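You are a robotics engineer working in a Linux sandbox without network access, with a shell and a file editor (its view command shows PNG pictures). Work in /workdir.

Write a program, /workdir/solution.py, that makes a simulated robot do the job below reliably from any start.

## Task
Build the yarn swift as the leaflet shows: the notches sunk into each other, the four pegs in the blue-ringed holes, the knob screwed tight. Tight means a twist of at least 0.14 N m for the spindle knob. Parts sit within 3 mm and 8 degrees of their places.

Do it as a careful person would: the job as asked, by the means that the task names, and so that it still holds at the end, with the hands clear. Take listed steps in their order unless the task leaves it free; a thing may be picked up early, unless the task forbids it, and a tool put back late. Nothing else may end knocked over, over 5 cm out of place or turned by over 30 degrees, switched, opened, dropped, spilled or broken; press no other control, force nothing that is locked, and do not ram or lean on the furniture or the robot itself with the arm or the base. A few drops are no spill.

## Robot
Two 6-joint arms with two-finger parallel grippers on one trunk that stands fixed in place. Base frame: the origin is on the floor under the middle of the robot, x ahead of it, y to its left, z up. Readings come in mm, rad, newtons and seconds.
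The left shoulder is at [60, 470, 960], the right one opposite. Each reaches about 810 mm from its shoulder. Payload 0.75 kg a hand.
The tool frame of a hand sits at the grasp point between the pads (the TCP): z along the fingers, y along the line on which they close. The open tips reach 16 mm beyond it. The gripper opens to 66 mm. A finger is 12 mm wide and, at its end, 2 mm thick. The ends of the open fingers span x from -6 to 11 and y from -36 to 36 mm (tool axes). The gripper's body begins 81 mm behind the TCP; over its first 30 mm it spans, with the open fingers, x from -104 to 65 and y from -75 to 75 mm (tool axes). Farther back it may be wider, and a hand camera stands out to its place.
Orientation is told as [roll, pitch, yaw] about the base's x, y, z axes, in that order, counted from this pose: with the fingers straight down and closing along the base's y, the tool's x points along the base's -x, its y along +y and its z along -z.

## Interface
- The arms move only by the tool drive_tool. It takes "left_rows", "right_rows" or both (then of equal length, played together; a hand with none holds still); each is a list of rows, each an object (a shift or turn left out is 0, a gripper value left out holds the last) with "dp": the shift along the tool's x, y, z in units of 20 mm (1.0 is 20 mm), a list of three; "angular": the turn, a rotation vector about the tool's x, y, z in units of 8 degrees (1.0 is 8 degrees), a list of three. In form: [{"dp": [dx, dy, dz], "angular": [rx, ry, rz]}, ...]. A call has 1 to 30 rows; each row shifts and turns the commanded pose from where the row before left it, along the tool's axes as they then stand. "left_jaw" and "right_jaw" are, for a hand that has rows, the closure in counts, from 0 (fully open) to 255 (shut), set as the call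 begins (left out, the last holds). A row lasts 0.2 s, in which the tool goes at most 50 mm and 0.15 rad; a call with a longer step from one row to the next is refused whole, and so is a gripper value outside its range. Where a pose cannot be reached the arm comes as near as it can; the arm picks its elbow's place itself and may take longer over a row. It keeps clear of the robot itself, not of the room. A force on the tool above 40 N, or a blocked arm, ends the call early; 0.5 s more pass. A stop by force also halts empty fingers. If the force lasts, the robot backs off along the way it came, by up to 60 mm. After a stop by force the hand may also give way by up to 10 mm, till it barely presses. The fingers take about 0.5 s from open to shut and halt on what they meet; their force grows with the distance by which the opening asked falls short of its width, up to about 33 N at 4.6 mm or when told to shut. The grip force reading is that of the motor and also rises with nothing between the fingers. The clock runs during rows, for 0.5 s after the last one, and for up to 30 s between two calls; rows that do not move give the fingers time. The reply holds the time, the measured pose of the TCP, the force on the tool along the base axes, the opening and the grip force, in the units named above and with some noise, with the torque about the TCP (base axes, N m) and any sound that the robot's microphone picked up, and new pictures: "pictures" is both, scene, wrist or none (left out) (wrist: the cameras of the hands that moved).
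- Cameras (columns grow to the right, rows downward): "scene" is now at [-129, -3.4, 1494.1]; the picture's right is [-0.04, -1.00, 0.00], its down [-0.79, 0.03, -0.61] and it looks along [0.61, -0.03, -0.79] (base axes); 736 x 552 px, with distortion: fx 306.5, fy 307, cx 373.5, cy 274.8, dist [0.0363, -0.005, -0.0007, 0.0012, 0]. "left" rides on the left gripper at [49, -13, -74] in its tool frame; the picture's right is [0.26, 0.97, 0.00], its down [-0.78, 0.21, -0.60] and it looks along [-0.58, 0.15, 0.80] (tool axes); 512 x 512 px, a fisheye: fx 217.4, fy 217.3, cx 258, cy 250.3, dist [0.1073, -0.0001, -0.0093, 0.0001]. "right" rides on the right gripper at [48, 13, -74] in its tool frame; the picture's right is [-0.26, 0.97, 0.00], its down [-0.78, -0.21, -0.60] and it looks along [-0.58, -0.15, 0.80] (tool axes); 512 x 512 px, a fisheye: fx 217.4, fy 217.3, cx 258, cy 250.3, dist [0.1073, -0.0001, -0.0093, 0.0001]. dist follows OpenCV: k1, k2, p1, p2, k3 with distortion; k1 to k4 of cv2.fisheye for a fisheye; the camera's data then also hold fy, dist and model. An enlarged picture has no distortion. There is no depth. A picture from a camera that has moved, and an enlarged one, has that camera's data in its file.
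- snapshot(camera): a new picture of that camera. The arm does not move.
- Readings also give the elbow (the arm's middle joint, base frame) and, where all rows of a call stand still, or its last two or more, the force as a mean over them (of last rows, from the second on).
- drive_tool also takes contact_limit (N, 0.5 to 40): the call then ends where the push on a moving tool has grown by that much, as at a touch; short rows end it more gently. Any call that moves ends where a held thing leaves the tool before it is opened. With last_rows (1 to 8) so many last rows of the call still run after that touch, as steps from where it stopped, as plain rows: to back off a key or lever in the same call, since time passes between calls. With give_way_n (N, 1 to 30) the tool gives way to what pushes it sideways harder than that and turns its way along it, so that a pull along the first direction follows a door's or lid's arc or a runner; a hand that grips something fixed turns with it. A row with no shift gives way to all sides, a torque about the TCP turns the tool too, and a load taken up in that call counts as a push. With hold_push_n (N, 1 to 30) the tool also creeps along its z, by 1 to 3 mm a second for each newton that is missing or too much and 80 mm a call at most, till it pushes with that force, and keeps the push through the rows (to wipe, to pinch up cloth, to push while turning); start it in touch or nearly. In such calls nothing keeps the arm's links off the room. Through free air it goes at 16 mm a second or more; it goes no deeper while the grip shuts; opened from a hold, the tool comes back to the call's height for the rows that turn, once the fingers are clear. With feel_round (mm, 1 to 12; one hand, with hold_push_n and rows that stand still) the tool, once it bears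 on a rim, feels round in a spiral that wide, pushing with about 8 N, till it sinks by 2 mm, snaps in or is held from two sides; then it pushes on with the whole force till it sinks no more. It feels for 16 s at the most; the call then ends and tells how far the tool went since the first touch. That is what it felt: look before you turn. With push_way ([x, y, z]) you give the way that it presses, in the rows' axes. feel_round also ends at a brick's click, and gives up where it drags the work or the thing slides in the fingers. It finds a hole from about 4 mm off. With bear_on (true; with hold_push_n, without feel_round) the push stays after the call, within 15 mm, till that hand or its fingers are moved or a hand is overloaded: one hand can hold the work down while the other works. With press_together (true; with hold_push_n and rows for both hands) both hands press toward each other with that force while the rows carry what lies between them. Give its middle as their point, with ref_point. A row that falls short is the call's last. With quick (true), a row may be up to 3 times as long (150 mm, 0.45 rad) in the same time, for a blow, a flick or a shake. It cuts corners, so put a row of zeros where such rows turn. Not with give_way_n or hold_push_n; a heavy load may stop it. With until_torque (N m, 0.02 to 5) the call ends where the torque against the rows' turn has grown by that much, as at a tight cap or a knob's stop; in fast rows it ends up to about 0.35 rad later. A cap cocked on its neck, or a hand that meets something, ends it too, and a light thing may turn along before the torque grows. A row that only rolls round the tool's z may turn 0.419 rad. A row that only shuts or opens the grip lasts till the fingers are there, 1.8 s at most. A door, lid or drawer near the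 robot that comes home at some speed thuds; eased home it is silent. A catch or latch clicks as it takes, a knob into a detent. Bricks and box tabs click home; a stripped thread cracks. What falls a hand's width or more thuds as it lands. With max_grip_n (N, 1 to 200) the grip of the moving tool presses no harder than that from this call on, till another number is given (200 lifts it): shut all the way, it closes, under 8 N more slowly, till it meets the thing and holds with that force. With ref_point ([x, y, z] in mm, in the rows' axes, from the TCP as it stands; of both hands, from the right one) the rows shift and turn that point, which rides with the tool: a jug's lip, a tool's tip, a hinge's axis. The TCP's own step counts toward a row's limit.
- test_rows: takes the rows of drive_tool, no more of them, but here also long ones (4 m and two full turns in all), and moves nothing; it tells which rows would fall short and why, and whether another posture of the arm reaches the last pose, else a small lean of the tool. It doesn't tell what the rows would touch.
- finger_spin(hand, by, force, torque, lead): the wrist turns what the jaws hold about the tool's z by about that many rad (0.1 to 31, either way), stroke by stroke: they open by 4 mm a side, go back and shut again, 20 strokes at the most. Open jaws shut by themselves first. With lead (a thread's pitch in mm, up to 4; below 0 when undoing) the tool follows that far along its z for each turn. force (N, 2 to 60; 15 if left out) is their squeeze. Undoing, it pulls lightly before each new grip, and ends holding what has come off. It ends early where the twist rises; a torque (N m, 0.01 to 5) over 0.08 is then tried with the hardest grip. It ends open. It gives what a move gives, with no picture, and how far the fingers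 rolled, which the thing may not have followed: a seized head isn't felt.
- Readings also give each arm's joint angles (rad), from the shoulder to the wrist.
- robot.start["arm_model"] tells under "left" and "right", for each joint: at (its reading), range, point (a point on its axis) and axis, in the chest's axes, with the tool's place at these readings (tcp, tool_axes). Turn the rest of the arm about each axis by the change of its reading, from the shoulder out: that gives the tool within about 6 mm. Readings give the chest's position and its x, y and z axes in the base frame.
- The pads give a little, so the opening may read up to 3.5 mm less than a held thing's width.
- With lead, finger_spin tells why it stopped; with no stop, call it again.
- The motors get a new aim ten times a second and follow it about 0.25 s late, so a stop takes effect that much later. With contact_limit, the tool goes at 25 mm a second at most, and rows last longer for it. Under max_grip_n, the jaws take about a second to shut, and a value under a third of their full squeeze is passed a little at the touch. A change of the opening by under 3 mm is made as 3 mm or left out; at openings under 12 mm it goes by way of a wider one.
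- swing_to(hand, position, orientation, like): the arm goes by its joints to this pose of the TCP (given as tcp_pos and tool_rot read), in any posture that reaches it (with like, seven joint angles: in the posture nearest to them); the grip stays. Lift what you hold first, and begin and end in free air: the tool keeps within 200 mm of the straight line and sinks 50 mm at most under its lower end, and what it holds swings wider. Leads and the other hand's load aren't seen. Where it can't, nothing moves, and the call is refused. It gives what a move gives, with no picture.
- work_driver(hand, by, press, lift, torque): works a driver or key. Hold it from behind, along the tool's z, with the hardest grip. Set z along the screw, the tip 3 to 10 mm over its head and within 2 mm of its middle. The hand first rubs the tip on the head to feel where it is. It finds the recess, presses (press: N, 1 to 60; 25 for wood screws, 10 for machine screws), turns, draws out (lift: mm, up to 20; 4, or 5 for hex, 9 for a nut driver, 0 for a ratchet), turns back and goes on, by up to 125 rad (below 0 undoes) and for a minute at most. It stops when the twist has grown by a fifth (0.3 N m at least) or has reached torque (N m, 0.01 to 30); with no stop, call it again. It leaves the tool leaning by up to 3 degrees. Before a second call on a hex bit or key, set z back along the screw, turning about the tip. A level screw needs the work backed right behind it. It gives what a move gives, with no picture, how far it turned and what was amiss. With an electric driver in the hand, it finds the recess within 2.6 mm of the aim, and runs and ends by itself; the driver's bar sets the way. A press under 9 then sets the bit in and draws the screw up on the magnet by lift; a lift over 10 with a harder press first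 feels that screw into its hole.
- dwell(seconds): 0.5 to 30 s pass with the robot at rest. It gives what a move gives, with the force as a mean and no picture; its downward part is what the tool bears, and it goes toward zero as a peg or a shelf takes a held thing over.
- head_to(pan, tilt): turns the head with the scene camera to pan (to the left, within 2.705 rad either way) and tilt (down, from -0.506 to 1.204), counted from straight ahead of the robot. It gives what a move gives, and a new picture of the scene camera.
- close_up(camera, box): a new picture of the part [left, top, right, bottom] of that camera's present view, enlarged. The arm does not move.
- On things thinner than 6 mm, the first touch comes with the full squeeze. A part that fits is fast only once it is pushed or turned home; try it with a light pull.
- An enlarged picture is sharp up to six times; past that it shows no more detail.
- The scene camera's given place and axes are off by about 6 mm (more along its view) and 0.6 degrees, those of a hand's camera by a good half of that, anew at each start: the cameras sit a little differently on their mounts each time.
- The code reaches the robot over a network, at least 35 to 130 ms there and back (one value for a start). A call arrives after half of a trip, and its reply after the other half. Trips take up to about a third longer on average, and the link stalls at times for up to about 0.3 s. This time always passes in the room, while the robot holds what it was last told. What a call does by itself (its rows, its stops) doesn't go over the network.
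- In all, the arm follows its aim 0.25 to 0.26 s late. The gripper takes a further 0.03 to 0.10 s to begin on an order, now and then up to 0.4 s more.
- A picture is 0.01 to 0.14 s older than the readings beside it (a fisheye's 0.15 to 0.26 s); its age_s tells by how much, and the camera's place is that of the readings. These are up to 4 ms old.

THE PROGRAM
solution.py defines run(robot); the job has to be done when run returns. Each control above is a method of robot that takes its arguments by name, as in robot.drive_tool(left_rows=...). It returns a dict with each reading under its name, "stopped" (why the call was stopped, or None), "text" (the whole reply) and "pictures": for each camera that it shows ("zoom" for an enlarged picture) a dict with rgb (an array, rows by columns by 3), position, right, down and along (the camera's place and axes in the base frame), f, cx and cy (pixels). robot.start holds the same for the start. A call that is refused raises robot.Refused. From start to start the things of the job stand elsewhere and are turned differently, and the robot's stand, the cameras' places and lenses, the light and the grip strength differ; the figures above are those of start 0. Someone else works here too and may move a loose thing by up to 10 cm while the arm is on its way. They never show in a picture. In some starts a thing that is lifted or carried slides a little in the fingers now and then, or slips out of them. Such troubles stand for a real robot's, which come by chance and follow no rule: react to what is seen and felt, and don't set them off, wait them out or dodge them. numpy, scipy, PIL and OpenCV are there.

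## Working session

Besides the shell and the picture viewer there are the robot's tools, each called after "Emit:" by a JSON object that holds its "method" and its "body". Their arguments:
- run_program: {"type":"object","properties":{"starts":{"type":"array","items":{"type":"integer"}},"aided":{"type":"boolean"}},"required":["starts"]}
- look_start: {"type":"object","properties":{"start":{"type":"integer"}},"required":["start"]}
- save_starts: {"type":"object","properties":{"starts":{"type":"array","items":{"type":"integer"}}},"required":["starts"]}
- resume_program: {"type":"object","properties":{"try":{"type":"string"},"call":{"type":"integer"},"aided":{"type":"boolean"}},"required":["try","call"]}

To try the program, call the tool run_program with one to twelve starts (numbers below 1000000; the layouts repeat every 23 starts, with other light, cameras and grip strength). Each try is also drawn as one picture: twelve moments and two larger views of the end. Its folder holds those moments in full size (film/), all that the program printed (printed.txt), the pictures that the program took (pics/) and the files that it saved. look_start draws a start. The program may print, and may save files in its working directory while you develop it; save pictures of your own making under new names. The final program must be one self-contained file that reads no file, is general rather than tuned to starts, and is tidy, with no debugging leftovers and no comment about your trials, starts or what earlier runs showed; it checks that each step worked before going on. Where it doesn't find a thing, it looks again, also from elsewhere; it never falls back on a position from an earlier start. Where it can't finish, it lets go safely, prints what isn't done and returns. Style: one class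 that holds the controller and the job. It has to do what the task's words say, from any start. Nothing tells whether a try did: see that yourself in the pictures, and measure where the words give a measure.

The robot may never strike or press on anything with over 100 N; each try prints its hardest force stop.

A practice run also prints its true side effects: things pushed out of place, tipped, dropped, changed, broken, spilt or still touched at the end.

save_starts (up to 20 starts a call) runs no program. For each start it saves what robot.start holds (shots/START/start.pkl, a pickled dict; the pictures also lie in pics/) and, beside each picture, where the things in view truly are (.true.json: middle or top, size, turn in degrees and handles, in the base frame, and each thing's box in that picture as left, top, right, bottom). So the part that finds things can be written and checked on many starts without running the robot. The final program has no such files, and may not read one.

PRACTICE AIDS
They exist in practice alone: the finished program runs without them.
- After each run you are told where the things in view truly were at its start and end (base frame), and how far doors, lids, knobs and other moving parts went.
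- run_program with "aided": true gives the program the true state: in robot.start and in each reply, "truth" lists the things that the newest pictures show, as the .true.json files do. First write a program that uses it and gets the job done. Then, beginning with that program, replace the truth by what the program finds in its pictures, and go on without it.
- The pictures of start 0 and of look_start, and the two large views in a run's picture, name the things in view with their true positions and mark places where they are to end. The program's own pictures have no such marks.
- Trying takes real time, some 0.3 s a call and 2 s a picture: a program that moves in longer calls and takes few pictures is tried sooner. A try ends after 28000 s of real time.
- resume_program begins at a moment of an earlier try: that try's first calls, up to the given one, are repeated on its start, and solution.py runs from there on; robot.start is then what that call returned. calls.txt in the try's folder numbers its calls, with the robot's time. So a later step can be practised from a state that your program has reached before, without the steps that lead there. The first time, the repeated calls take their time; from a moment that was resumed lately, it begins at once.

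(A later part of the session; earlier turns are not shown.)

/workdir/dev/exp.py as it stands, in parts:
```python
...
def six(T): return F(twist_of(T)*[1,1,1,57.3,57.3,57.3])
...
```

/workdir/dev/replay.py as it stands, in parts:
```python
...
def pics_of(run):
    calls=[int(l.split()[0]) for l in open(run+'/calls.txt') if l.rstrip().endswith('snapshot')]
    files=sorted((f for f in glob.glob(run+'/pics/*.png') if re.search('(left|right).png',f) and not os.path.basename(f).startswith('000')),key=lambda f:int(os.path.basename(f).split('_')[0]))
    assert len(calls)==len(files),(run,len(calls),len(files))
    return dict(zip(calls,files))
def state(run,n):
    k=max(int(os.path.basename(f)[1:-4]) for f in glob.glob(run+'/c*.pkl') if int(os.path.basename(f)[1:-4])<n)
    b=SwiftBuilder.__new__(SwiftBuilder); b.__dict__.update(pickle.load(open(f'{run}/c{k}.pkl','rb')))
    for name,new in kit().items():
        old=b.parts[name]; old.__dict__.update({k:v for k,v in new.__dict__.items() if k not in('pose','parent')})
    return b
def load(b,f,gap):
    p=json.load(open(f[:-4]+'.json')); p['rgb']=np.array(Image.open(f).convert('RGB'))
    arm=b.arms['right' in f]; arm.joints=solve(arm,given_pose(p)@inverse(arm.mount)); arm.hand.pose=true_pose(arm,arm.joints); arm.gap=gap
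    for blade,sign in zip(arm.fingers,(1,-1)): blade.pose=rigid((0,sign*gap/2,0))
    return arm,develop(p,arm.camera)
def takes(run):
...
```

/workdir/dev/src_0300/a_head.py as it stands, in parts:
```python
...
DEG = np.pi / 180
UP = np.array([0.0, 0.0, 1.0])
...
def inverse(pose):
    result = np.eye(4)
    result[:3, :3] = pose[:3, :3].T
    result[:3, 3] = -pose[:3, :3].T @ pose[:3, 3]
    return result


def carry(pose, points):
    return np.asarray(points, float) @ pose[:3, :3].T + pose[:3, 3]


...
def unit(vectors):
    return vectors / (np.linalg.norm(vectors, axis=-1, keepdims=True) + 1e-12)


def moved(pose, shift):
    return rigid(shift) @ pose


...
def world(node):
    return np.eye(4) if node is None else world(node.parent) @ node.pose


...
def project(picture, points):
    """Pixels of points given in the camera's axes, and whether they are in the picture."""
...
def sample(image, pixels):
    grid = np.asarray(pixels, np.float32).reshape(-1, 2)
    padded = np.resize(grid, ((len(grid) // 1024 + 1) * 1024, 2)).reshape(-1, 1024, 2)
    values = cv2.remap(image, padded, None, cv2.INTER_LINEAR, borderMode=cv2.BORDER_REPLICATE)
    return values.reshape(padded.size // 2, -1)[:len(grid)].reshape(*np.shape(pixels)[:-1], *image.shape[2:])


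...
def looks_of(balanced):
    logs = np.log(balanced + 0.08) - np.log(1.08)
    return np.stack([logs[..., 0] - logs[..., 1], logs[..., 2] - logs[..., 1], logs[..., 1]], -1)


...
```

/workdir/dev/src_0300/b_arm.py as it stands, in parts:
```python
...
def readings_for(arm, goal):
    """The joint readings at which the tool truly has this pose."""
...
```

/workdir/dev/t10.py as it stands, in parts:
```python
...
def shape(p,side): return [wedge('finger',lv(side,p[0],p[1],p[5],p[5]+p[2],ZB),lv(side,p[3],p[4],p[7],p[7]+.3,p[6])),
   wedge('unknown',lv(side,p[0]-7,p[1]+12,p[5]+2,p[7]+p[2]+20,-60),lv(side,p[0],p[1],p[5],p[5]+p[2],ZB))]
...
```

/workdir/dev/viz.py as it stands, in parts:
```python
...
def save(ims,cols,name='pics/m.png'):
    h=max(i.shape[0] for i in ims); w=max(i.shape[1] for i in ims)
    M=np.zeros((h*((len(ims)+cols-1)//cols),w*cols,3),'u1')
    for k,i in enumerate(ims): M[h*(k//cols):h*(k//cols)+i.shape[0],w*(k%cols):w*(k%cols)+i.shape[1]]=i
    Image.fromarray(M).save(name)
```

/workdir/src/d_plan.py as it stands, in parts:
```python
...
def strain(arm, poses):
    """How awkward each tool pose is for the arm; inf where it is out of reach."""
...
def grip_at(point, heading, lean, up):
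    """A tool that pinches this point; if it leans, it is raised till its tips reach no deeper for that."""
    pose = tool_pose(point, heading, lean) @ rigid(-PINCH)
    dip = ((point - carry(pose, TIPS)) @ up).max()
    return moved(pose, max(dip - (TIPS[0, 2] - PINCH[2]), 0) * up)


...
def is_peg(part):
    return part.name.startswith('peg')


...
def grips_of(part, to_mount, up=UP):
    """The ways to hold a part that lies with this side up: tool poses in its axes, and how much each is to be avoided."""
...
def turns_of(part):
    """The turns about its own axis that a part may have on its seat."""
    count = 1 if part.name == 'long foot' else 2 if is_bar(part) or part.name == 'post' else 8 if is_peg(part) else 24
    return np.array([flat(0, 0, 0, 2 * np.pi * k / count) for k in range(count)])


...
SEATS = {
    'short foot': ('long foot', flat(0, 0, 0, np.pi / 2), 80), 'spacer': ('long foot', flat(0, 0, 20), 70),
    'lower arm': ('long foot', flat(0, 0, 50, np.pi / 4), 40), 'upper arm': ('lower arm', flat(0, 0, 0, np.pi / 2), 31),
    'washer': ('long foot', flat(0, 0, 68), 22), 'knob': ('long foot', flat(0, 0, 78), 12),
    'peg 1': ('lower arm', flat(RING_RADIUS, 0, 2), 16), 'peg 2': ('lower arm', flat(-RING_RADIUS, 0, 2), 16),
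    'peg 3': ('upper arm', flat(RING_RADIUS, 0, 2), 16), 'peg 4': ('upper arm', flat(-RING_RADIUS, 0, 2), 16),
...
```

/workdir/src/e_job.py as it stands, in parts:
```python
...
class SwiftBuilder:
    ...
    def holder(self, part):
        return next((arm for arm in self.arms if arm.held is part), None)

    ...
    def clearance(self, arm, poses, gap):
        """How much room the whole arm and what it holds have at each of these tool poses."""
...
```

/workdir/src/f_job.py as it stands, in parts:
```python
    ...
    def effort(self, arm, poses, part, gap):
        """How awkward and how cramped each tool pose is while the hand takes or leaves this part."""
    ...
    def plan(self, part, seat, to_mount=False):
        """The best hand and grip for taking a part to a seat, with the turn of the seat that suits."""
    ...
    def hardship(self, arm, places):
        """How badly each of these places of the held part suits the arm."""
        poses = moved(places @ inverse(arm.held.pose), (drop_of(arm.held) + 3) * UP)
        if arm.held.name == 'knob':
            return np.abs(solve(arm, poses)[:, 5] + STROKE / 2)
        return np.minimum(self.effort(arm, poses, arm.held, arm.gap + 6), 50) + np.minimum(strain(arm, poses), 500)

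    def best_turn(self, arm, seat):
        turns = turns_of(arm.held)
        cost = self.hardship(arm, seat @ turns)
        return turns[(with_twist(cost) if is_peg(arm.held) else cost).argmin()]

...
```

```bash
cd /workdir; awk '/STEP post/{p=1} p' runs/060_start158/out.txt | head -32 | cut -c1-175; awk '/STEP post/{p=1} p' runs/060_start155/out.txt | sed -n 9,26p | cut -c1-175; cat dev/pegs.py; python dev/pegs.py 076 | tail -12; head -5 dev/t2[0-5].py | cut -c1-200
```

```text
[376] STEP post t 765.8
[376] TAKE post right cost 0.5 at [0 0 52] z [-0.11 -0.39 -0.91] cpu 66
[377] travel [-1.6 0.6 -1.5 -0.0 0.0 -0.4] F [1 -0 1] gap 38.5
[378] look right hand [0.0 0.0 -0.0 -0.0 -0.0 0.0] | block 1.00 [-0.4 -0.5 -0.0 0.0 0.0 0.1] | lower arm 0.00 [0.0 0.0 0.0 0.0 0.0 0.0] 
[379]   move [-0.0 1.8 -1.4 0.1 0.1 0.1] F [0 1 1] gap 38.5
[380]   move [-1.3 0.6 -0.6 -0.0 0.0 0.1] F [4 1 -0] gap 38.5
[381]   move [-0.4 0.9 -0.4 0.1 -0.1 0.0] F [-2 -0 -0] gap 38.5
[382] look right hand [-0.0 -0.0 -0.1 -0.0 -0.0 0.0] | block 1.00 [0.1 0.0 -0.0 0.0 0.0 -0.0] | lower arm 0.00 [0.0 0.0 0.0 0.0 0.0 0.0] 
[383]   move [0.6 -2.0 2.0 0.1 -0.1 -0.0] F [1 0 1] gap 38.5
[384]   move [0.7 -1.3 0.4 0.1 0.1 0.2] F [-5 -2 2] gap 38.5
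[385]   move [-0.7 -0.2 -0.6 0.1 0.2 -0.1] F [3 1 0] gap 38.5
[386]   gap  F [2 0 1] gap 12.5
[387]   move [-0.8 0.6 -0.9 0.2 0.1 0.4] F [0 0 -2] gap 12.5
[388]   locate post right [0.89 89.00] [-3.0 -6.8 -10.0 -4.5 2.0 0.0] at [620 -346 767]
[388] look right hand [-0.0 0.0 0.3 0.0 -0.0 -0.0] | post 0.89 [0.7 0.5 0.4 0.4 -1.0 0.0] | lower arm 0.00 [0.0 0.0 0.0 0.0 0.0 0.0] 
[389] travel [-0.1 2.5 0.4 -0.3 0.1 0.1] F [0 0 1] gap 12.2 h [1.0 -2.0 36.4]
[390]   locate post right [0.93 75.00] [-0.5 -1.6 -8.9 -1.2 0.4 0.0] at [556 -83 771]
[390] SLIDE post [3.0 -0.3 9.2 -0.1 -0.8 0.0]
[390] look right hand [-0.1 0.0 -0.3 0.0 0.0 0.0] | long foot 0.98 [-0.3 -0.5 -0.0 0.0 0.0 1.9] | post 0.78 [-1.5 -2.1 -10.0 -1.2 1.1 0.0] | lower arm 1.00 [0.0 0.0 0.1 0.1 -0
[391]   move [1.8 -0.9 0.7 -0.3 -0.3 -0.4] F [-5 -4 0] gap 12.2 h [-2.5 0.4 20.7]
[392]   locate post right [1.00 81.00] [0.8 1.8 2.6 1.5 -0.6 -0.0] at [557 -84 768]
[392] SLIDE post [-1.2 0.0 -2.9 -0.3 2.4 0.1]
[392] look right hand [-0.1 0.0 -0.1 -0.0 -0.0 0.0] | post 0.95 [1.0 2.5 3.1 2.3 -0.9 -0.0] | lower arm 0.99 [0.0 0.0 0.1 -0.0 -0.1 -0.3] 
[393]   move [-0.3 -0.3 -0.9 -0.1 0.1 -0.0] F [5 3 -2] gap 12.2 h [0.2 0.6 19.1]
[394]   move [-0.3 0.5 2.3 0.3 0.1 0.0] F [0 0 2] gap 12.2 h [0.7 -0.7 15.4]
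[395]   move [0.5 0.5 2.9 0.2 -0.1 -0.1] F [-1 -1 1] gap 12.2 h [-0.4 -0.9 12.3]
[396]   move [-0.7 -0.9 1.3 0.1 -0.2 -0.1] F [1 0 2] gap 12.2 h [0.2 0.9 7.6]
[397]   move [-0.5 -0.7 2.7 0.1 -0.1 -0.1] F [-4 -2 0] gap 12.2 h [0.2 0.7 1.3]
[397] LOWERED 9 calls
[397] RELEASE post [-0.2 -0.7 1.3 -0.1 -0.3 179.9]
[398]   gap  F [-4 -2 1] gap 25.2
[399]   move [-1.1 -1.1 -0.6 0.0 -0.3 0.1] F [0 -0 -2] gap 25.2
[401]   move [0.5 0.5 0.1 0.2 -0.1 -0.0] F [4 0 -1] gap 38.4
[402]   gap  F [2 0 0] gap 12.5
[403]   move [0.1 0.1 0.2 0.0 -0.2 -0.1] F [-1 -0 -2] gap 12.2
[404]   locate post right [0.86 93.00] [5.5 4.2 -9.7 2.5 -3.3 -0.0] at [535 -398 769]
[404] SLIDE post [-0.0 -0.6 10.0 0.5 -2.9 -0.2]
[404] look right hand [-0.0 0.1 -0.0 0.0 -0.0 0.0] | post 0.83 [5.6 3.9 -9.1 1.7 -2.5 0.0] | lower arm 0.00 [0.0 -0.0 -0.0 -0.0 0.0 -0.1] 
[405] travel [-0.1 3.0 -2.3 -0.1 0.3 -0.1] F [1 1 1] gap 12.2 h [2.6 1.4 33.7]
[406]   locate post right [0.91 92.00] [-1.6 -1.3 3.4 -0.9 1.2 0.0] at [309 -168 782]
[406] SLIDE post [-1.1 0.0 -4.3 -0.2 2.0 0.1]
[406] look right hand [-0.1 -0.1 -0.2 -0.0 -0.1 0.0] | long foot 0.94 [1.1 -0.2 -0.0 0.0 0.0 0.4] | post 0.89 [-2.1 -1.7 4.3 -1.3 1.6 0.0] | lower arm 0.99 [-0.0 0.1 -0.0 -0.0
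[407]   move [1.2 -0.1 -0.6 0.0 0.0 0.1] F [2 0 2] gap 12.2 h [0.3 -1.1 19.4]
[408]   locate post right [0.85 93.00] [0.7 0.5 -1.5 0.3 -0.3 0.0] at [310 -169 763]
[408] look right hand [-0.0 0.0 -0.1 -0.0 -0.0 -0.0] | post 0.83 [0.7 0.5 -0.6 0.4 -0.5 0.0] | lower arm 0.99 [-0.1 0.0 -0.0 0.0 -0.0 0.0] 
[409]   move [0.1 0.7 0.2 0.0 -0.1 -0.3] F [3 2 -2] gap 12.2 h [0.8 0.0 20.2]
[410]   move [-0.6 -0.6 -1.1 -0.4 0.3 0.0] F [-1 0 1] gap 12.2 h [-1.3 0.6 13.0]
[411]   move [1.3 0.8 2.8 0.2 0.2 -0.3] F [-1 -1 9] gap 12.2 h [1.4 -0.6 9.8]
[412]   move [0.3 5.0 8.2 0.9 0.2 -0.6] F [-3 -2 19] gap 12.5 h [5.7 1.9 9.1]
[413]   move [-0.2 -0.5 -1.5 -0.4 0.1 0.4] F [0 0 -3] gap 12.5 h [4.6 1.9 20.5]
import re,sys,glob,numpy as np
rows=[]
for r in sorted(sum((glob.glob(f'runs/{p}_*') for p in sys.argv[1:]),[])):
    rel=None; tw=0; F=None; lean=None
    for l in open(r+'/out.txt'):
        if 'TAKE peg' in l: tw=0; lean=l.split('z [')[1].strip()[:-1]; moves=0
        if 'TWIST' in l: tw+=1; moves=0
        if ' move ' in l and lean: moves+=1; F=re.search(r'F \[([^]]*)',l)[1]
        m=re.search(r'RELEASE (peg \d) \[([^]]*)',l)
        if m: rel=m[1],m[2],F,moves
        m=re.search(r'locate peg \d \w+ arm \[([^]]*)\] \[([^]]*)',l)
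        if m and rel:
            v=np.array(m[2].split(),float); rows.append((np.hypot(*v[3:5]),r[14:],rel,tw,lean,m[1],m[2])); rel=None
rows.sort(key=lambda r:-r[0])
for r in rows[:12]: print('%.1f'%r[0],*r[1:])
print(len(rows),'twists>1:',[(r[1],r[2][0],r[3],round(r[0],1)) for r in rows if r[3]>1])
1.1 183 ('peg 3', '-0.4 0.0 -1.8 1.6 0.8 133.5', '-5 -4 -0', 1) 1 -0.40 -0.40 -0.83] cpu 4 0.99 93.00 0.1 0.5 -0.1 1.1 -0.2 -0.0
0.9 176 ('peg 3', '-0.7 0.0 -2.1 -1.9 0.8 -134.3', '-3 -6 0', 1) 1 -0.56 0.00 -0.83] cpu 3 0.98 82.00 0.0 -0.3 -0.4 -0.8 -0.5 -0.0
0.8 183 ('peg 1', '-0.4 0.0 -2.7 0.5 1.3 45.0', '-2 -5 1', 1) 1 -0.20 -0.35 -0.91] cpu 4 0.96 79.00 -0.1 -0.4 0.2 -0.8 -0.0 -0.0
0.8 178 ('peg 2', '0.8 -0.0 -1.9 0.4 -1.6 -45.4', '2 6 -1', 1) 1 -0.20 -0.35 -0.91] cpu 3 0.89 74.00 0.7 0.2 -0.8 0.5 -0.6 -0.0
0.7 175 ('peg 3', '0.3 0.0 -3.1 -1.8 0.9 -134.5', '-3 -6 0', 1) 1 -0.54 0.14 -0.83] cpu 3 0.99 87.00 -0.3 -0.1 -0.3 -0.7 0.1 0.0
0.7 176 ('peg 1', '0.0 -0.0 -3.2 -0.2 1.1 -44.3', '2 2 -1', 1) 1 -0.29 -0.29 -0.91] cpu 2 0.99 77.00 0.1 0.2 -0.6 0.1 -0.7 0.0
0.7 183 ('peg 4', '0.3 -0.0 -3.3 -0.6 -1.7 44.3', '-0 -4 1', 2) 1 -0.20 -0.35 -0.91] cpu 5 1.00 83.00 0.1 0.5 -0.4 0.7 0.0 0.0
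0.6 182 ('peg 1', '1.1 -0.0 -2.9 -1.9 0.6 -133.6', '-3 -6 1', 1) 1 -0.54 0.14 -0.83] cpu 3 0.92 102.00 -0.2 -0.1 0.3 0.5 0.4 0.0
0.6 178 ('peg 4', '-1.0 -0.0 -2.8 -0.4 -1.5 46.8', '-3 -7 0', 1) 1 -0.54 0.14 -0.83] cpu 4 0.97 79.00 -0.3 -0.3 -0.1 -0.6 0.2 -0.0
0.6 179 ('peg 2', '-0.8 0.0 -3.1 -1.6 -1.2 137.0', '-0 -2 -1', 1) 1 -0.29 -0.29 -0.91] cpu 3 0.97 78.00 0.4 0.3 -0.4 0.2 -0.6 0.0
0.5 178 ('peg 3', '-1.0 -0.0 -2.3 0.6 1.5 44.3', '3 3 -1', 2) 1 -0.29 -0.29 -0.91] cpu 3 0.88 68.00 -0.2 -0.3 0.2 -0.5 0.2 -0.0
32 twists>1: []
==> dev/t20.py <==
from replay import *
S=[]
for run in sorted(glob.glob('/workdir/runs/04[78]_*')+glob.glob('/workdir/runs/060_*')):
    try: P=pics_of(run)
    except AssertionError as e: print(e); continue

==> dev/t21.py <==
from replay import *
S=pickle.load(open('/tmp/sticks.pkl','rb')); R=[]
D=np.arange(-4,15,2.)
for s in S:
    run,n,k,b,arm,pic,share=pickle.loads(s); pic=develop(pic,arm.camera); part=arm.held; hold=arm.hold; bodies=b.scenery()

==> dev/t22.py <==
import pickle,numpy as np
R=pickle.load(open('/tmp/sticks_r.pkl','rb'))
for i in range(0,len(R),3):
    txt=[];odd=False
    for run,n,k,name,share,fitted,old,rows in R[i:i+3]:

==> dev/t23.py <==
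from replay import *
import solution
for run in sorted(sum((glob.glob(f'/workdir/runs/{p}*') for p in sys.argv[1:]),[])):
    pics=pics_of(run); txt=open(run+'/out.txt').read(); out=run[-3:]
    for m in re.finditer(r'RELEASE (peg \d|post) .*\n.*gap (\S+)\n.*\n\[(\d+)\] look',txt):

==> dev/t24.py <==
from replay import *
run='/workdir/runs/066_start162'; b=state(run,128); pic=scene_of(b,run,133); p=b.foot
look,seen,_=plan_view(pic,TABLE+10); ch=likeness(look,'walnut')*seen*b.on_table(GRID,-10); eye=world(b.head)[:3,3]
c2=ch.copy(); cells=ch>0.1; c2[cells]*=trace(b.scenery(),eye,unit(GRID[cells]+(TABLE+10)*UP-eye))[2]<0
Image.fromarray((np.vstack([ch[::-1,::-1],c2[::-1,::-1]])*255).astype(np.uint8)).save('/tmp/v.png')

==> dev/t25.py <==
from replay import *
b=state('/workdir/runs/071_start162',317); p=b.parts['peg 1']; print(six(p.pose), p.pose[2,:3]); rest=rests_of(p)[0][0]
parent,seat,entry=SEATS[p.name]; S=world(b.parts[parent])@seat
pl=b.plan(p,S,True); print(pl.cost)
for arm in b.arms:
```

```bash
cd /workdir; cat dev/t20.py dev/t21.py dev/t22.py; sed -n 1,95p src/a_head.py | grep -n -A12 "^LOOKS"; ls -d runs/0[4-7]* | wc -l; df -h /workdir /tmp | tail -2
```

```text
from replay import *
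S=[]
for run in sorted(glob.glob('/workdir/runs/04[78]_*')+glob.glob('/workdir/runs/060_*')):
    try: P=pics_of(run)
    except AssertionError as e: print(e); continue
    for t in takes(run):
        b=state(run,t['n']+1); part=b.parts[t['name']]
        lean=min((0,12,24,34,44),key=lambda l:abs(np.cos(l*DEG)+t['z'][2])); grip=grip_at((0,0,50),np.arctan2(t['z'][1],t['z'][0]),lean*DEG,UP)
        for k,n in enumerate(t['looks'][:3]):
            arm,pic=load(b,P[n],12.6)
            if k==0:
                if is_peg(part):
                    e=min((p for p in b.parts.values() if is_peg(p)),key=lambda p:np.linalg.norm(world(p)[:2,3]-arm.hand.pose[:2,3])); e.pose,e.parent=part.pose,part.parent
            part.parent,part.pose=arm.hand,inverse(grip); arm.held=part; arm.hold=part.pose
            b.follow_slide=lambda *a:None
            sh=b.look(arm,lineage(b.foot)[-1],pic); del b.follow_slide
            S.append(pickle.dumps((os.path.basename(run),n,k,b,arm,dict(pic,balanced=None),sh[part.name])))
pickle.dump(S,open('/tmp/sticks.pkl','wb')); print(len(S))
from replay import *
S=pickle.load(open('/tmp/sticks.pkl','rb')); R=[]
D=np.arange(-4,15,2.)
for s in S:
    run,n,k,b,arm,pic,share=pickle.loads(s); pic=develop(pic,arm.camera); part=arm.held; hold=arm.hold; bodies=b.scenery()
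    def tipx(p): 
        u=unit(np.cross((0,1,0),hold[:3,2])); d=p[:3,3]-hold[:3,3]; return d@u,-d@hold[:3,2]
    fitted=part.pose; b.follow_slide(arm,pic,share); old=tipx(part.pose)
    rows=[]
    for d in D:
        part.pose=hold@flat(0,0,-d)
        c,f=fit([pic],bodies,[(part,b.play(part))],(4,2))[0][part.name]
        rows.append((d,f,c,*tipx(part.pose)))
    R.append((run,n,k,part.name,share,tipx(fitted),old,np.array(rows)))
pickle.dump(R,open('/tmp/sticks_r.pkl','wb'))
import pickle,numpy as np
R=pickle.load(open('/tmp/sticks_r.pkl','rb'))
for i in range(0,len(R),3):
    txt=[];odd=False
    for run,n,k,name,share,fitted,old,rows in R[i:i+3]:
        sc=rows[:,1]/rows[:,2]-0.015*np.abs(rows[:,3])-0.01*(rows[:,0]!=0); j=sc.argmax()
        txt.append(f"f{fitted[0]:+.1f},{fitted[1]:+.1f} o{old[0]:+.1f},{old[1]:+.1f} n{rows[j,3]:+.1f},{rows[j,4]:+.1f} ({share:.2f}>{rows[j,1]/rows[j,2]:.2f})")
        odd|=max(abs(old[0]),abs(rows[j,3]),abs(old[1])/1.5,abs(rows[j,4])/1.5)>1.6
    if odd: print(run[-3:],name,' | '.join(txt))
21:LOOKS = {
22-    'table': (0.0, 0.0, 0.0), 'walnut': (0.54, -0.07, -0.35), 'beech': (0.35, -0.12, 0.48),
23-    'cherry': (0.77, -0.24, -0.05), 'blue': (0.1, 0.55, -0.1), 'nylon': (0.24, 0.16, 0.65),
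24-    'black': (0.24, 0.12, -0.88), 'red': (1.52, -0.03, -1.03), 'peg': (0.42, -0.25, 0.13),
25-    'block': (0.59, -0.31, -0.14), 'hole': (0.55, -0.2, -1.25), 'head': (0.0, 0.0, 0.0),
26-    'finger': (0.26, 0.16, -1.1), 'unknown': (0.0, 0.0, 0.0),
27-}
28-MATERIAL = {name: number for number, name in enumerate(LOOKS)}
29-LOOK = np.array(list(LOOKS.values()))
30-
31-
32-# ---------------------------------------------------------------- rigid motions
33-
104
/dev/vda        252G   11G   71G  14% /
/dev/vda        252G   11G   71G  14% /
```

```bash
cd /workdir/dev; cat > t26.py <<'E'
from replay import *
run='/workdir/runs/076_start178'; P=pics_of(run)
ims=[np.array(Image.open(P[n]).convert('RGB'))[140:450,215:305] for n in (389,392,394,399,405,410,419)]
im=np.hstack(ims).astype(float); im=(255*(im/255)**0.6).astype(np.uint8)
im=cv2.resize(im,None,fx=3,fy=3,interpolation=cv2.INTER_CUBIC)
for y in range(0,im.shape[0],60): im[y,::4]=255
Image.fromarray(im).save('/tmp/m.jpg',quality=90)
E
python t26.py
```

```text
(no output)
```

View /tmp/m.jpg

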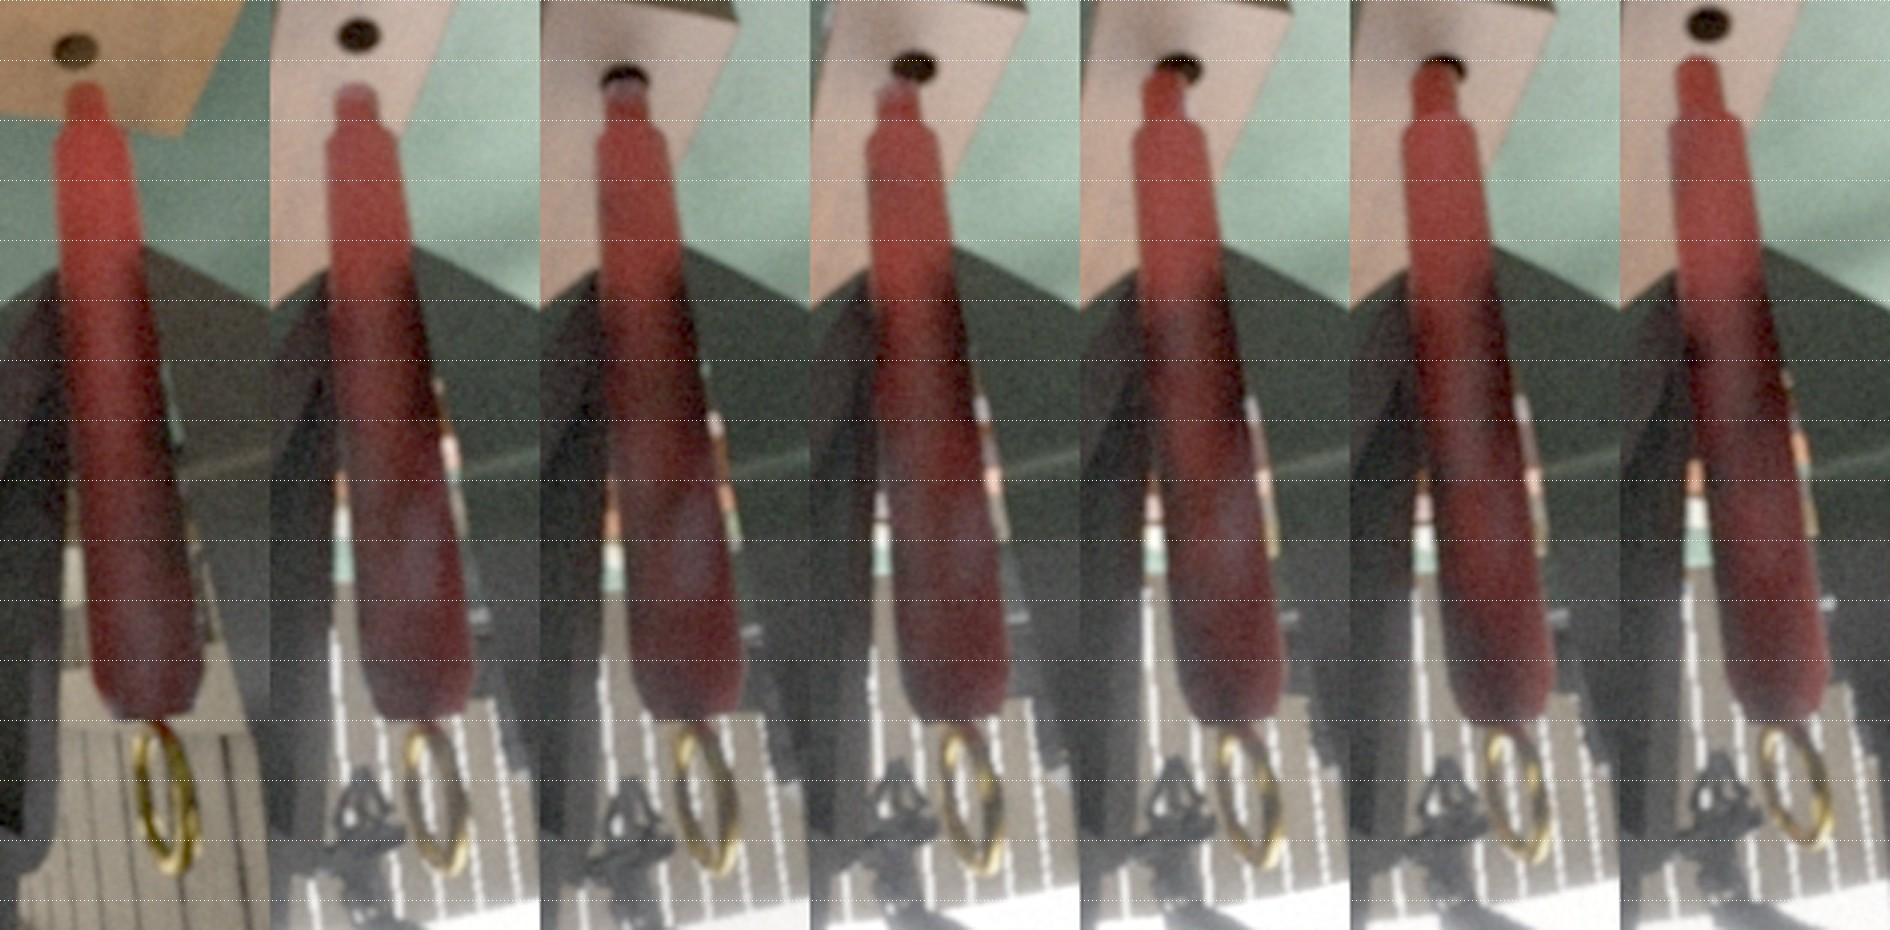

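```bash
cd /workdir/dev; cat > t27.py <<'E'
from replay import *
S=[]
for run in sorted(sum((glob.glob(f'/workdir/runs/{p}_*') for p in ('053','054','055','060','061','063','064','076')),[])):
    try: P=pics_of(run)
    except (AssertionError,FileNotFoundError) as e: print(e); continue
    for t in takes(run):
        b=state(run,t['n']+1); part=b.parts[t['name']]
        if t['z'][2]>-0.6: continue
        lean=min((0,12,24,34,44),key=lambda l:abs(np.cos(l*DEG)+t['z'][2])); grip=grip_at((0,0,50),np.arctan2(t['z'][1],t['z'][0]),lean*DEG,UP)
        S.append((run,t['n'],t['name'],lean,grip,[(n,P[n]) for n in t['looks'][:10]]))
pickle.dump(S,open('/tmp/takes.pkl','wb')); print(len(S),sum(len(s[5]) for s in S), {l:sum(s[3]==l for s in S) for l in (0,12,24,34,44)})
rng=np.random.default_rng(0); ims=[]
for k in rng.choice(len(S),20,replace=False):
    f=S[k][5][1][1]; im=np.array(Image.open(f).convert('RGB'))[130:450,205:305]; ims.append(im)
im=np.vstack([np.hstack(ims[:10]),np.hstack(ims[10:])]).astype(float); im=(255*(im/255)**0.7).astype(np.uint8)
Image.fromarray(cv2.resize(im,None,fx=1.8,fy=1.8,interpolation=cv2.INTER_CUBIC)).save('/tmp/m.jpg',quality=90)
E
python t27.py
```

```text
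('/workdir/runs/053_start135', 171, 37)
('/workdir/runs/054_start132', 141, 21)
('/workdir/runs/055_start124', 89, 52)
135 424 {0: 1, 12: 0, 24: 109, 34: 24, 44: 1}
```

View /tmp/m.jpg

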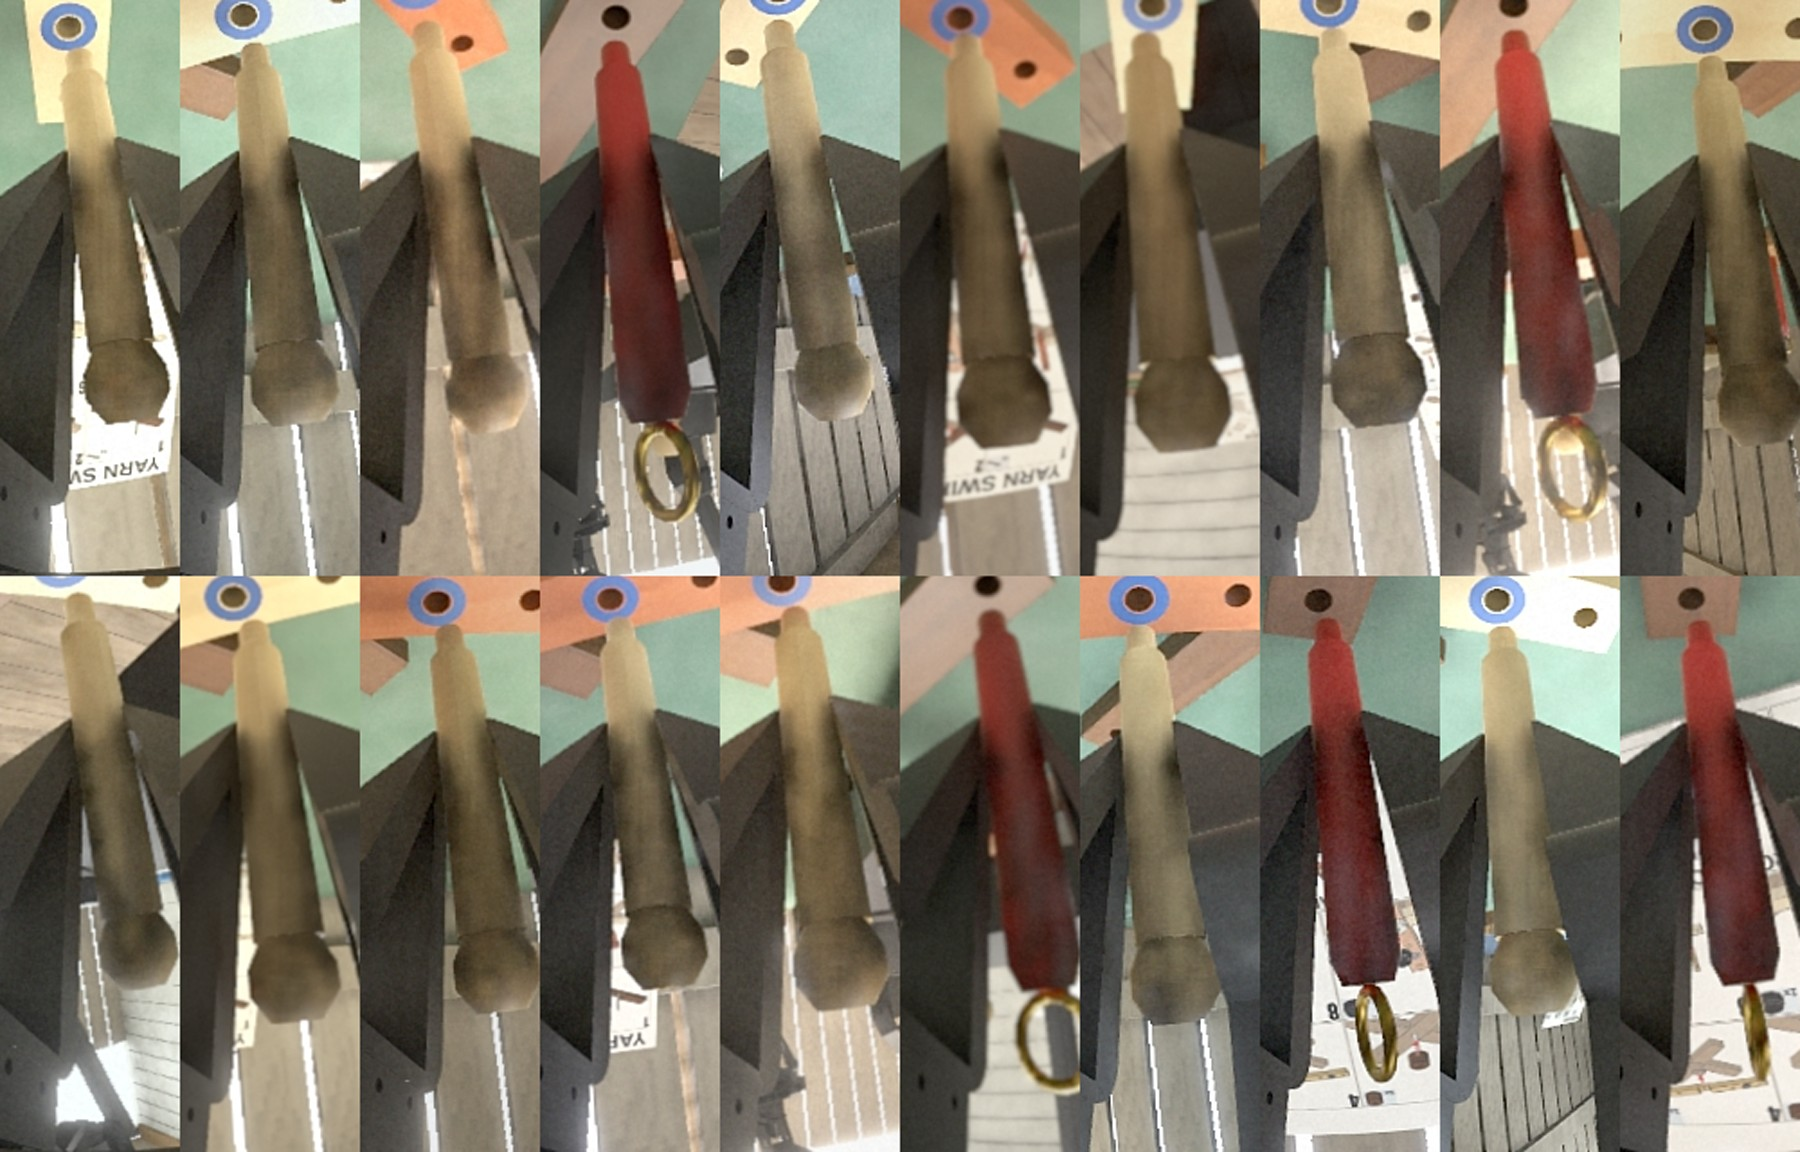

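```bash
cd /workdir/dev; cat > t28.py <<'E'
from replay import *
S=pickle.load(open('/tmp/takes.pkl','rb'))
def sunk_by(picture, stick):
    pose=inverse(world(picture['camera']))@world(stick); eye=inverse(pose)[:3,3]
    top=109 if is_peg(stick) else 106
    top+=4*abs(eye[2]-top)/np.hypot(*eye[:2])
    depths=np.arange(-12,22,0.5)
    points=np.outer(top-depths,UP)[:,None]+np.outer(np.linspace(-4,4,9),unit(np.cross(UP,eye)))
    light=looks_of(sample(picture['balanced'],project(picture,carry(pose,points))[0]))[...,2]
    rise=np.clip(light[:-6]-light[6:],-0.6,0.6).mean(1)+0.1*np.clip(light[2:-4]-light[4:-2],-1,1).mean(1)
    beyond=np.maximum.accumulate(rise[::-1])[::-1]
    score=rise-0.7*np.r_[beyond[8:],np.zeros(8)]
    k=score.argmax()
    return depths[3+k],rise[k],np.max(np.where(abs(np.arange(len(score))-k)>8,score,-1))-score[k]
R=[]
for run,n0,name,lean,grip,looks in S:
    b=state(run,n0+1); part=b.parts[name]; row=[]
    for n,f in looks:
        arm,pic=load(b,f,12.6); part.parent,part.pose=arm.hand,inverse(grip)
        row.append(sunk_by(pic,part))
    row=np.array(row); R.append((name[:3],row))
    if np.abs(row[:,0]).max()>2.2 or np.ptp(row[:,0])>1.2 or row[:,1].min()<0.2 or row[:,2].max()>-0.1: print(run[14:],n0,name,lean,row[:,0],row[:,1],row[:,2].max().round(2))
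for k in ('peg','pos'):
    v=np.concatenate([r[:3,0] for n,r in R if n==k]); print(k,len(v),np.percentile(v,[2,16,50,84,98]))
E
python t28.py
```

```text
060_start147 348 peg 1 24 [0.  1.5 1. ] [0.68 0.54 0.54] -0.33
060_start147 397 peg 3 24 [0.  3.  2.5] [0.69 0.62 0.65] -0.11
060_start147 418 peg 4 24 [-1.5 -0.5  0. ] [0.68 0.53 0.57] -0.14
060_start147 442 post 24 [0.  1.5 1. ] [0.5  0.6  0.57] -0.38
060_start151 345 peg 3 24 [-1.5  0.   0. ] [0.67 0.51 0.5 ] -0.29
060_start151 366 peg 4 34 [5.  8.5 8.5] [0.41 0.45 0.44] -0.06
060_start151 389 post 24 [-3.  -0.5 -0.5] [0.58 0.59 0.58] -0.23
060_start153 376 peg 3 34 [6.5 6.5 6. ] [0.37 0.47 0.49] -0.09
060_start153 398 peg 4 24 [-1.5  1.5  2. ] [0.68 0.44 0.41] -0.09
060_start153 421 post 24 [-2.5 -2.  -2. ] [0.52 0.51 0.5 ] -0.21
060_start155 297 peg 1 24 [ 0.  14.   1.5] [0.56 0.17 0.3 ] -0.04
060_start155 321 peg 2 24 [2.5 2.5 2.5] [0.53 0.64 0.65] -0.12
060_start155 347 peg 3 34 [4.5 6.  6. ] [0.32 0.41 0.45] -0.01
060_start155 371 peg 4 24 [0.  1.5 1. ] [0.66 0.66 0.67] -0.3
060_start155 393 post 24 [0.  1.  1.  0.5 0.5 1.  0.5 1.  1.5 1. ] [0.61 0.52 0.49 0.42 0.43 0.4  0.41 0.38 0.51 0.54] -0.07
060_start158 281 peg 1 44 [4.5 3.5 4.5] [0.4  0.41 0.42] -0.26
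060_start158 305 peg 2 34 [2. 2. 2.] [0.35 0.62 0.61] -0.04
060_start158 376 post 24 [-2.  5.  5.] [0.48 0.55 0.5 ] -0.3
063_start161 349 peg 1 34 [1.  6.5 6.5] [0.53 0.46 0.47] -0.25
063_start161 423 peg 4 24 [-0.5 12.5 13.5] [0.7  0.22 0.23] -0.02
063_start161 452 post 24 [ 1.  -1.   0.5] [0.59 0.59 0.62] -0.36
063_start166 315 peg 1 24 [-3.5 -3.5 -3.5] [0.58 0.65 0.65] -0.24
063_start166 363 peg 3 34 [14.   6.   7.5] [0.16 0.37 0.37] -0.03
063_start166 389 peg 4 24 [0. 3. 4.] [0.69 0.63 0.58] -0.28
064_start162 315 peg 2 24 [0.5 7.5 1.5] [0.67 0.28 0.45] -0.04
064_start162 337 peg 3 24 [-0.5  0.5  0.5] [0.67 0.29 0.4 ] -0.08
064_start163 375 peg 3 34 [-2.   6.5  6.5  6.5] [0.52 0.41 0.41 0.42] -0.04
064_start163 427 post 24 [-2.  -2.5 -2. ] [0.48 0.54 0.55] -0.31
064_start164 297 peg 1 24 [-1.   0.5  0.5] [0.66 0.66 0.65] -0.27
064_start164 361 peg 4 34 [0.  6.5 6.5] [0.59 0.4  0.41] -0.03
064_start165 334 peg 2 34 [5.  6.5 5. ] [0.44 0.37 0.35] -0.11
064_start165 359 peg 3 34 [0.  5.5 5. ] [0.57 0.46 0.46] -0.06
064_start167 357 peg 4 24 [0.  1.5 1.5] [0.66 0.7  0.69] -0.31
064_start167 381 post 24 [0.  4.  3.5] [0.47 0.6  0.6 ] -0.28
064_start168 370 peg 1 34 [-6.5  6.   5.5] [0.49 0.38 0.41] -0.03
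064_start168 419 peg 3 24 [-0.5  0.   0. ] [0.68 0.65 0.63] -0.08
064_start168 440 peg 4 24 [-1.   2.5  2.5] [0.69 0.4  0.46] -0.01
064_start168 461 post 24 [0.  2.5 1. ] [0.55 0.52 0.53] -0.35
064_start169 339 peg 1 24 [-1.   0.5  0.5] [0.64 0.27 0.26] -0.06
064_start169 413 peg 4 34 [-2.5  4.   3.5] [0.47 0.44 0.49] -0.03
064_start170 289 peg 1 24 [0.  0.  1.5] [0.68 0.7  0.7 ] -0.2
064_start170 314 peg 2 24 [-1.   0.5 13. ] [0.69 0.31 0.22] -0.02
064_start170 358 peg 4 34 [2.5 7.5 7. ] [0.44 0.31 0.36] -0.07
064_start170 388 post 24 [-1.5  1.  -0.5] [0.6  0.5  0.51] -0.3
064_start171 403 peg 2 24 [ 2. 16. 16.] [0.67 0.24 0.3 ] -0.02
064_start172 284 peg 1 34 [6.5 7.5 7.5] [0.42 0.46 0.43] -0.13
064_start172 355 peg 4 24 [-0.5  6.   5.5] [0.68 0.3  0.28] -0.01
064_start172 378 post 24 [-4.5 -1.5 -1.5 -1.5 -1.5] [0.6  0.63 0.6  0.61 0.57] -0.33
064_start173 313 peg 1 0 [20. 20. -1.] [0.29 0.35 0.54] -0.04
064_start173 334 peg 2 24 [0.  1.5 1.5] [0.61 0.46 0.46] -0.22
064_start173 357 peg 3 34 [4.5 9.5 8.5] [0.27 0.31 0.38] -0.03
064_start173 383 peg 4 24 [ 2.5  3.  15. ] [0.69 0.57 0.24] -0.0
064_start173 406 post 24 [2.5 2.5 2.5] [0.52 0.64 0.64] -0.35
064_start174 331 peg 1 24 [-2.5 -2.  -2.5] [0.67 0.58 0.58] -0.34
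064_start174 354 peg 2 24 [-0.5  0.5  0.5] [0.62 0.25 0.39] -0.02
064_start174 401 peg 4 34 [3.5 6.  5.5] [0.33 0.41 0.48] -0.0
076_start175 324 peg 1 24 [1.  2.5 0.5] [0.56 0.3  0.34] -0.08
076_start175 350 peg 2 24 [-2.5 -2.5 -2.5] [0.67 0.62 0.61] -0.28
076_start175 371 peg 3 34 [7.  3.5 4. ] [0.26 0.44 0.44] -0.08
076_start175 423 post 24 [-0.5  1.   1.   0.5] [0.55 0.59 0.59 0.59] -0.33
076_start176 302 peg 2 24 [-1.  -0.5  0.5] [0.69 0.58 0.59] -0.3
076_start176 325 peg 3 34 [-2.5  5.   4. ] [0.56 0.45 0.37] -0.04
076_start177 332 peg 3 34 [1.5 5.  5.5] [0.51 0.46 0.44] -0.05
076_start177 381 post 24 [-2.5 -2.  -2.5] [0.57 0.54 0.55] -0.32
076_start178 286 peg 1 24 [0.5 5.  4. ] [0.67 0.32 0.28] -0.02
076_start178 356 peg 4 34 [-2.   4.5  5. ] [0.61 0.43 0.45] -0.18
076_start179 394 post 24 [-0.5 -2.  -2.  -2. ] [0.59 0.58 0.61 0.56] -0.38
076_start180 314 peg 1 34 [0.5 6.5 6.5] [0.43 0.37 0.4 ] -0.19
076_start180 388 peg 4 24 [-0.5 14.  14. ] [0.69 0.2  0.21] -0.02
076_start180 413 post 24 [1.  2.5 0.5 0.5] [0.63 0.57 0.55 0.57] -0.41
076_start182 337 peg 1 34 [0. 4. 4.] [0.58 0.43 0.43] -0.17
076_start183 341 peg 2 24 [-1.5 12.5  0. ] [0.69 0.25 0.29] -0.04
076_start183 363 peg 3 34 [3.  5.5 5.5] [0.35 0.42 0.45] -0.04
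peg 324 [-2.5 -0.5  0.5  5.  14. ]
pos 81 [-2.7 -2.   0.   1.   4.4]
```

```bash
cd /workdir/dev; cat > t29.py <<'E'
from replay import *
S=pickle.load(open('/tmp/takes.pkl','rb')); ims=[]
want=[('151',366),('153',376),('161',349),('163',375),('168',370),('180',314),('161',423),('171',403),('172',355),('178',286)]
for run,n0,name,lean,grip,looks in S:
    if (run[-3:],n0) in want:
        ims.append(np.vstack([np.array(Image.open(f'{run}/o{n:03d}.jpg'))[430:660,310:460] for n,f in looks[:2]]))
im=np.hstack(ims).astype(float); im=(255*(im/255)**0.7).astype(np.uint8)
Image.fromarray(cv2.resize(im,None,fx=1.3,fy=1.3,interpolation=cv2.INTER_CUBIC)).save('/tmp/m.jpg',quality=90)
E
python t29.py
```

```text
(no output)
```

View /tmp/m.jpg

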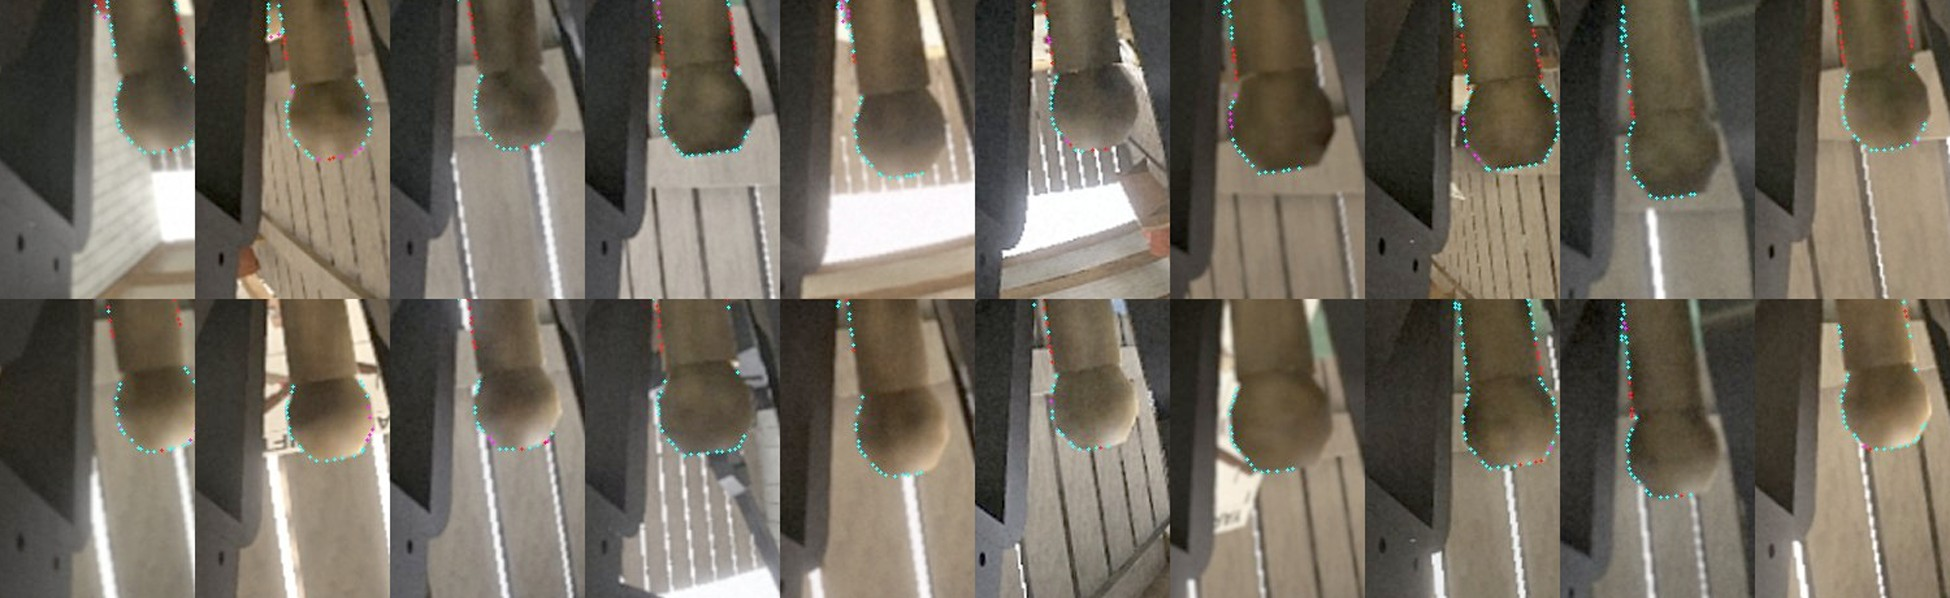

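```bash
cd /workdir/dev; cp -r ../src src_0430; cat > t30.py <<'E'
from replay import *
b=state('/workdir/runs/076_start178',465); p=b.parts['post']; arm=b.holder(p)
parent,seat,entry=SEATS['post']; S=world(b.foot)@seat
pl=b.plan(p,S,True); print(pl.cost, six(b.foot.pose), six(b.block.pose))
t=b.best_turn(arm,S); print(b.hardship(arm,S@turns_of(p)))
for T in turns_of(p):
  for h in (0,3,20,36):
    g=moved(S@T,h*UP)@inverse(p.pose); print(h,strain(arm,g[None]),b.effort(arm,g[None],p,20),b.clearance(arm,g[None],13),readings_for(arm,g))
print(arm.lowest,arm.highest)
grips,c=grips_of(p,True)
for a in b.arms: print(a.side,(c+b.effort(a,S@grips,p,20)).min())
E
python t30.py
```

```text
inf [357.5 1.0 740.0 -0.0 0.0 -93.8] [532.6 -330.1 740.0 0.0 0.0 96.6]
[550. 550.]
0 [inf] [inf] [-9.2] [-1.22 -0.03  0.    0.23  1.99 -2.69]
3 [inf] [inf] [-8.7] [-1.22 -0.03  0.    0.23  2.   -2.69]
20 [inf] [inf] [1.25] [-1.22 -0.05  0.    0.23  2.02 -2.69]
36 [inf] [inf] [17.25] [-1.22 -0.07  0.    0.23  2.04 -2.69]
0 [inf] [inf] [-9.2] [-1.12 -0.04  0.   -0.15  1.24  0.54]
3 [inf] [inf] [-8.7] [-1.12 -0.04  0.   -0.15  1.24  0.54]
20 [inf] [inf] [1.25] [-1.12 -0.07  0.   -0.15  1.27  0.53]
36 [inf] [inf] [17.25] [-1.12 -0.09  0.   -0.15  1.29  0.53]
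[-3.05 -3.19  0.2  -3.05  0.2  -3.05] [ 3.05 -0.15  2.91  3.06  2.2   3.05]
left inf
right 0.47020408163265337
```

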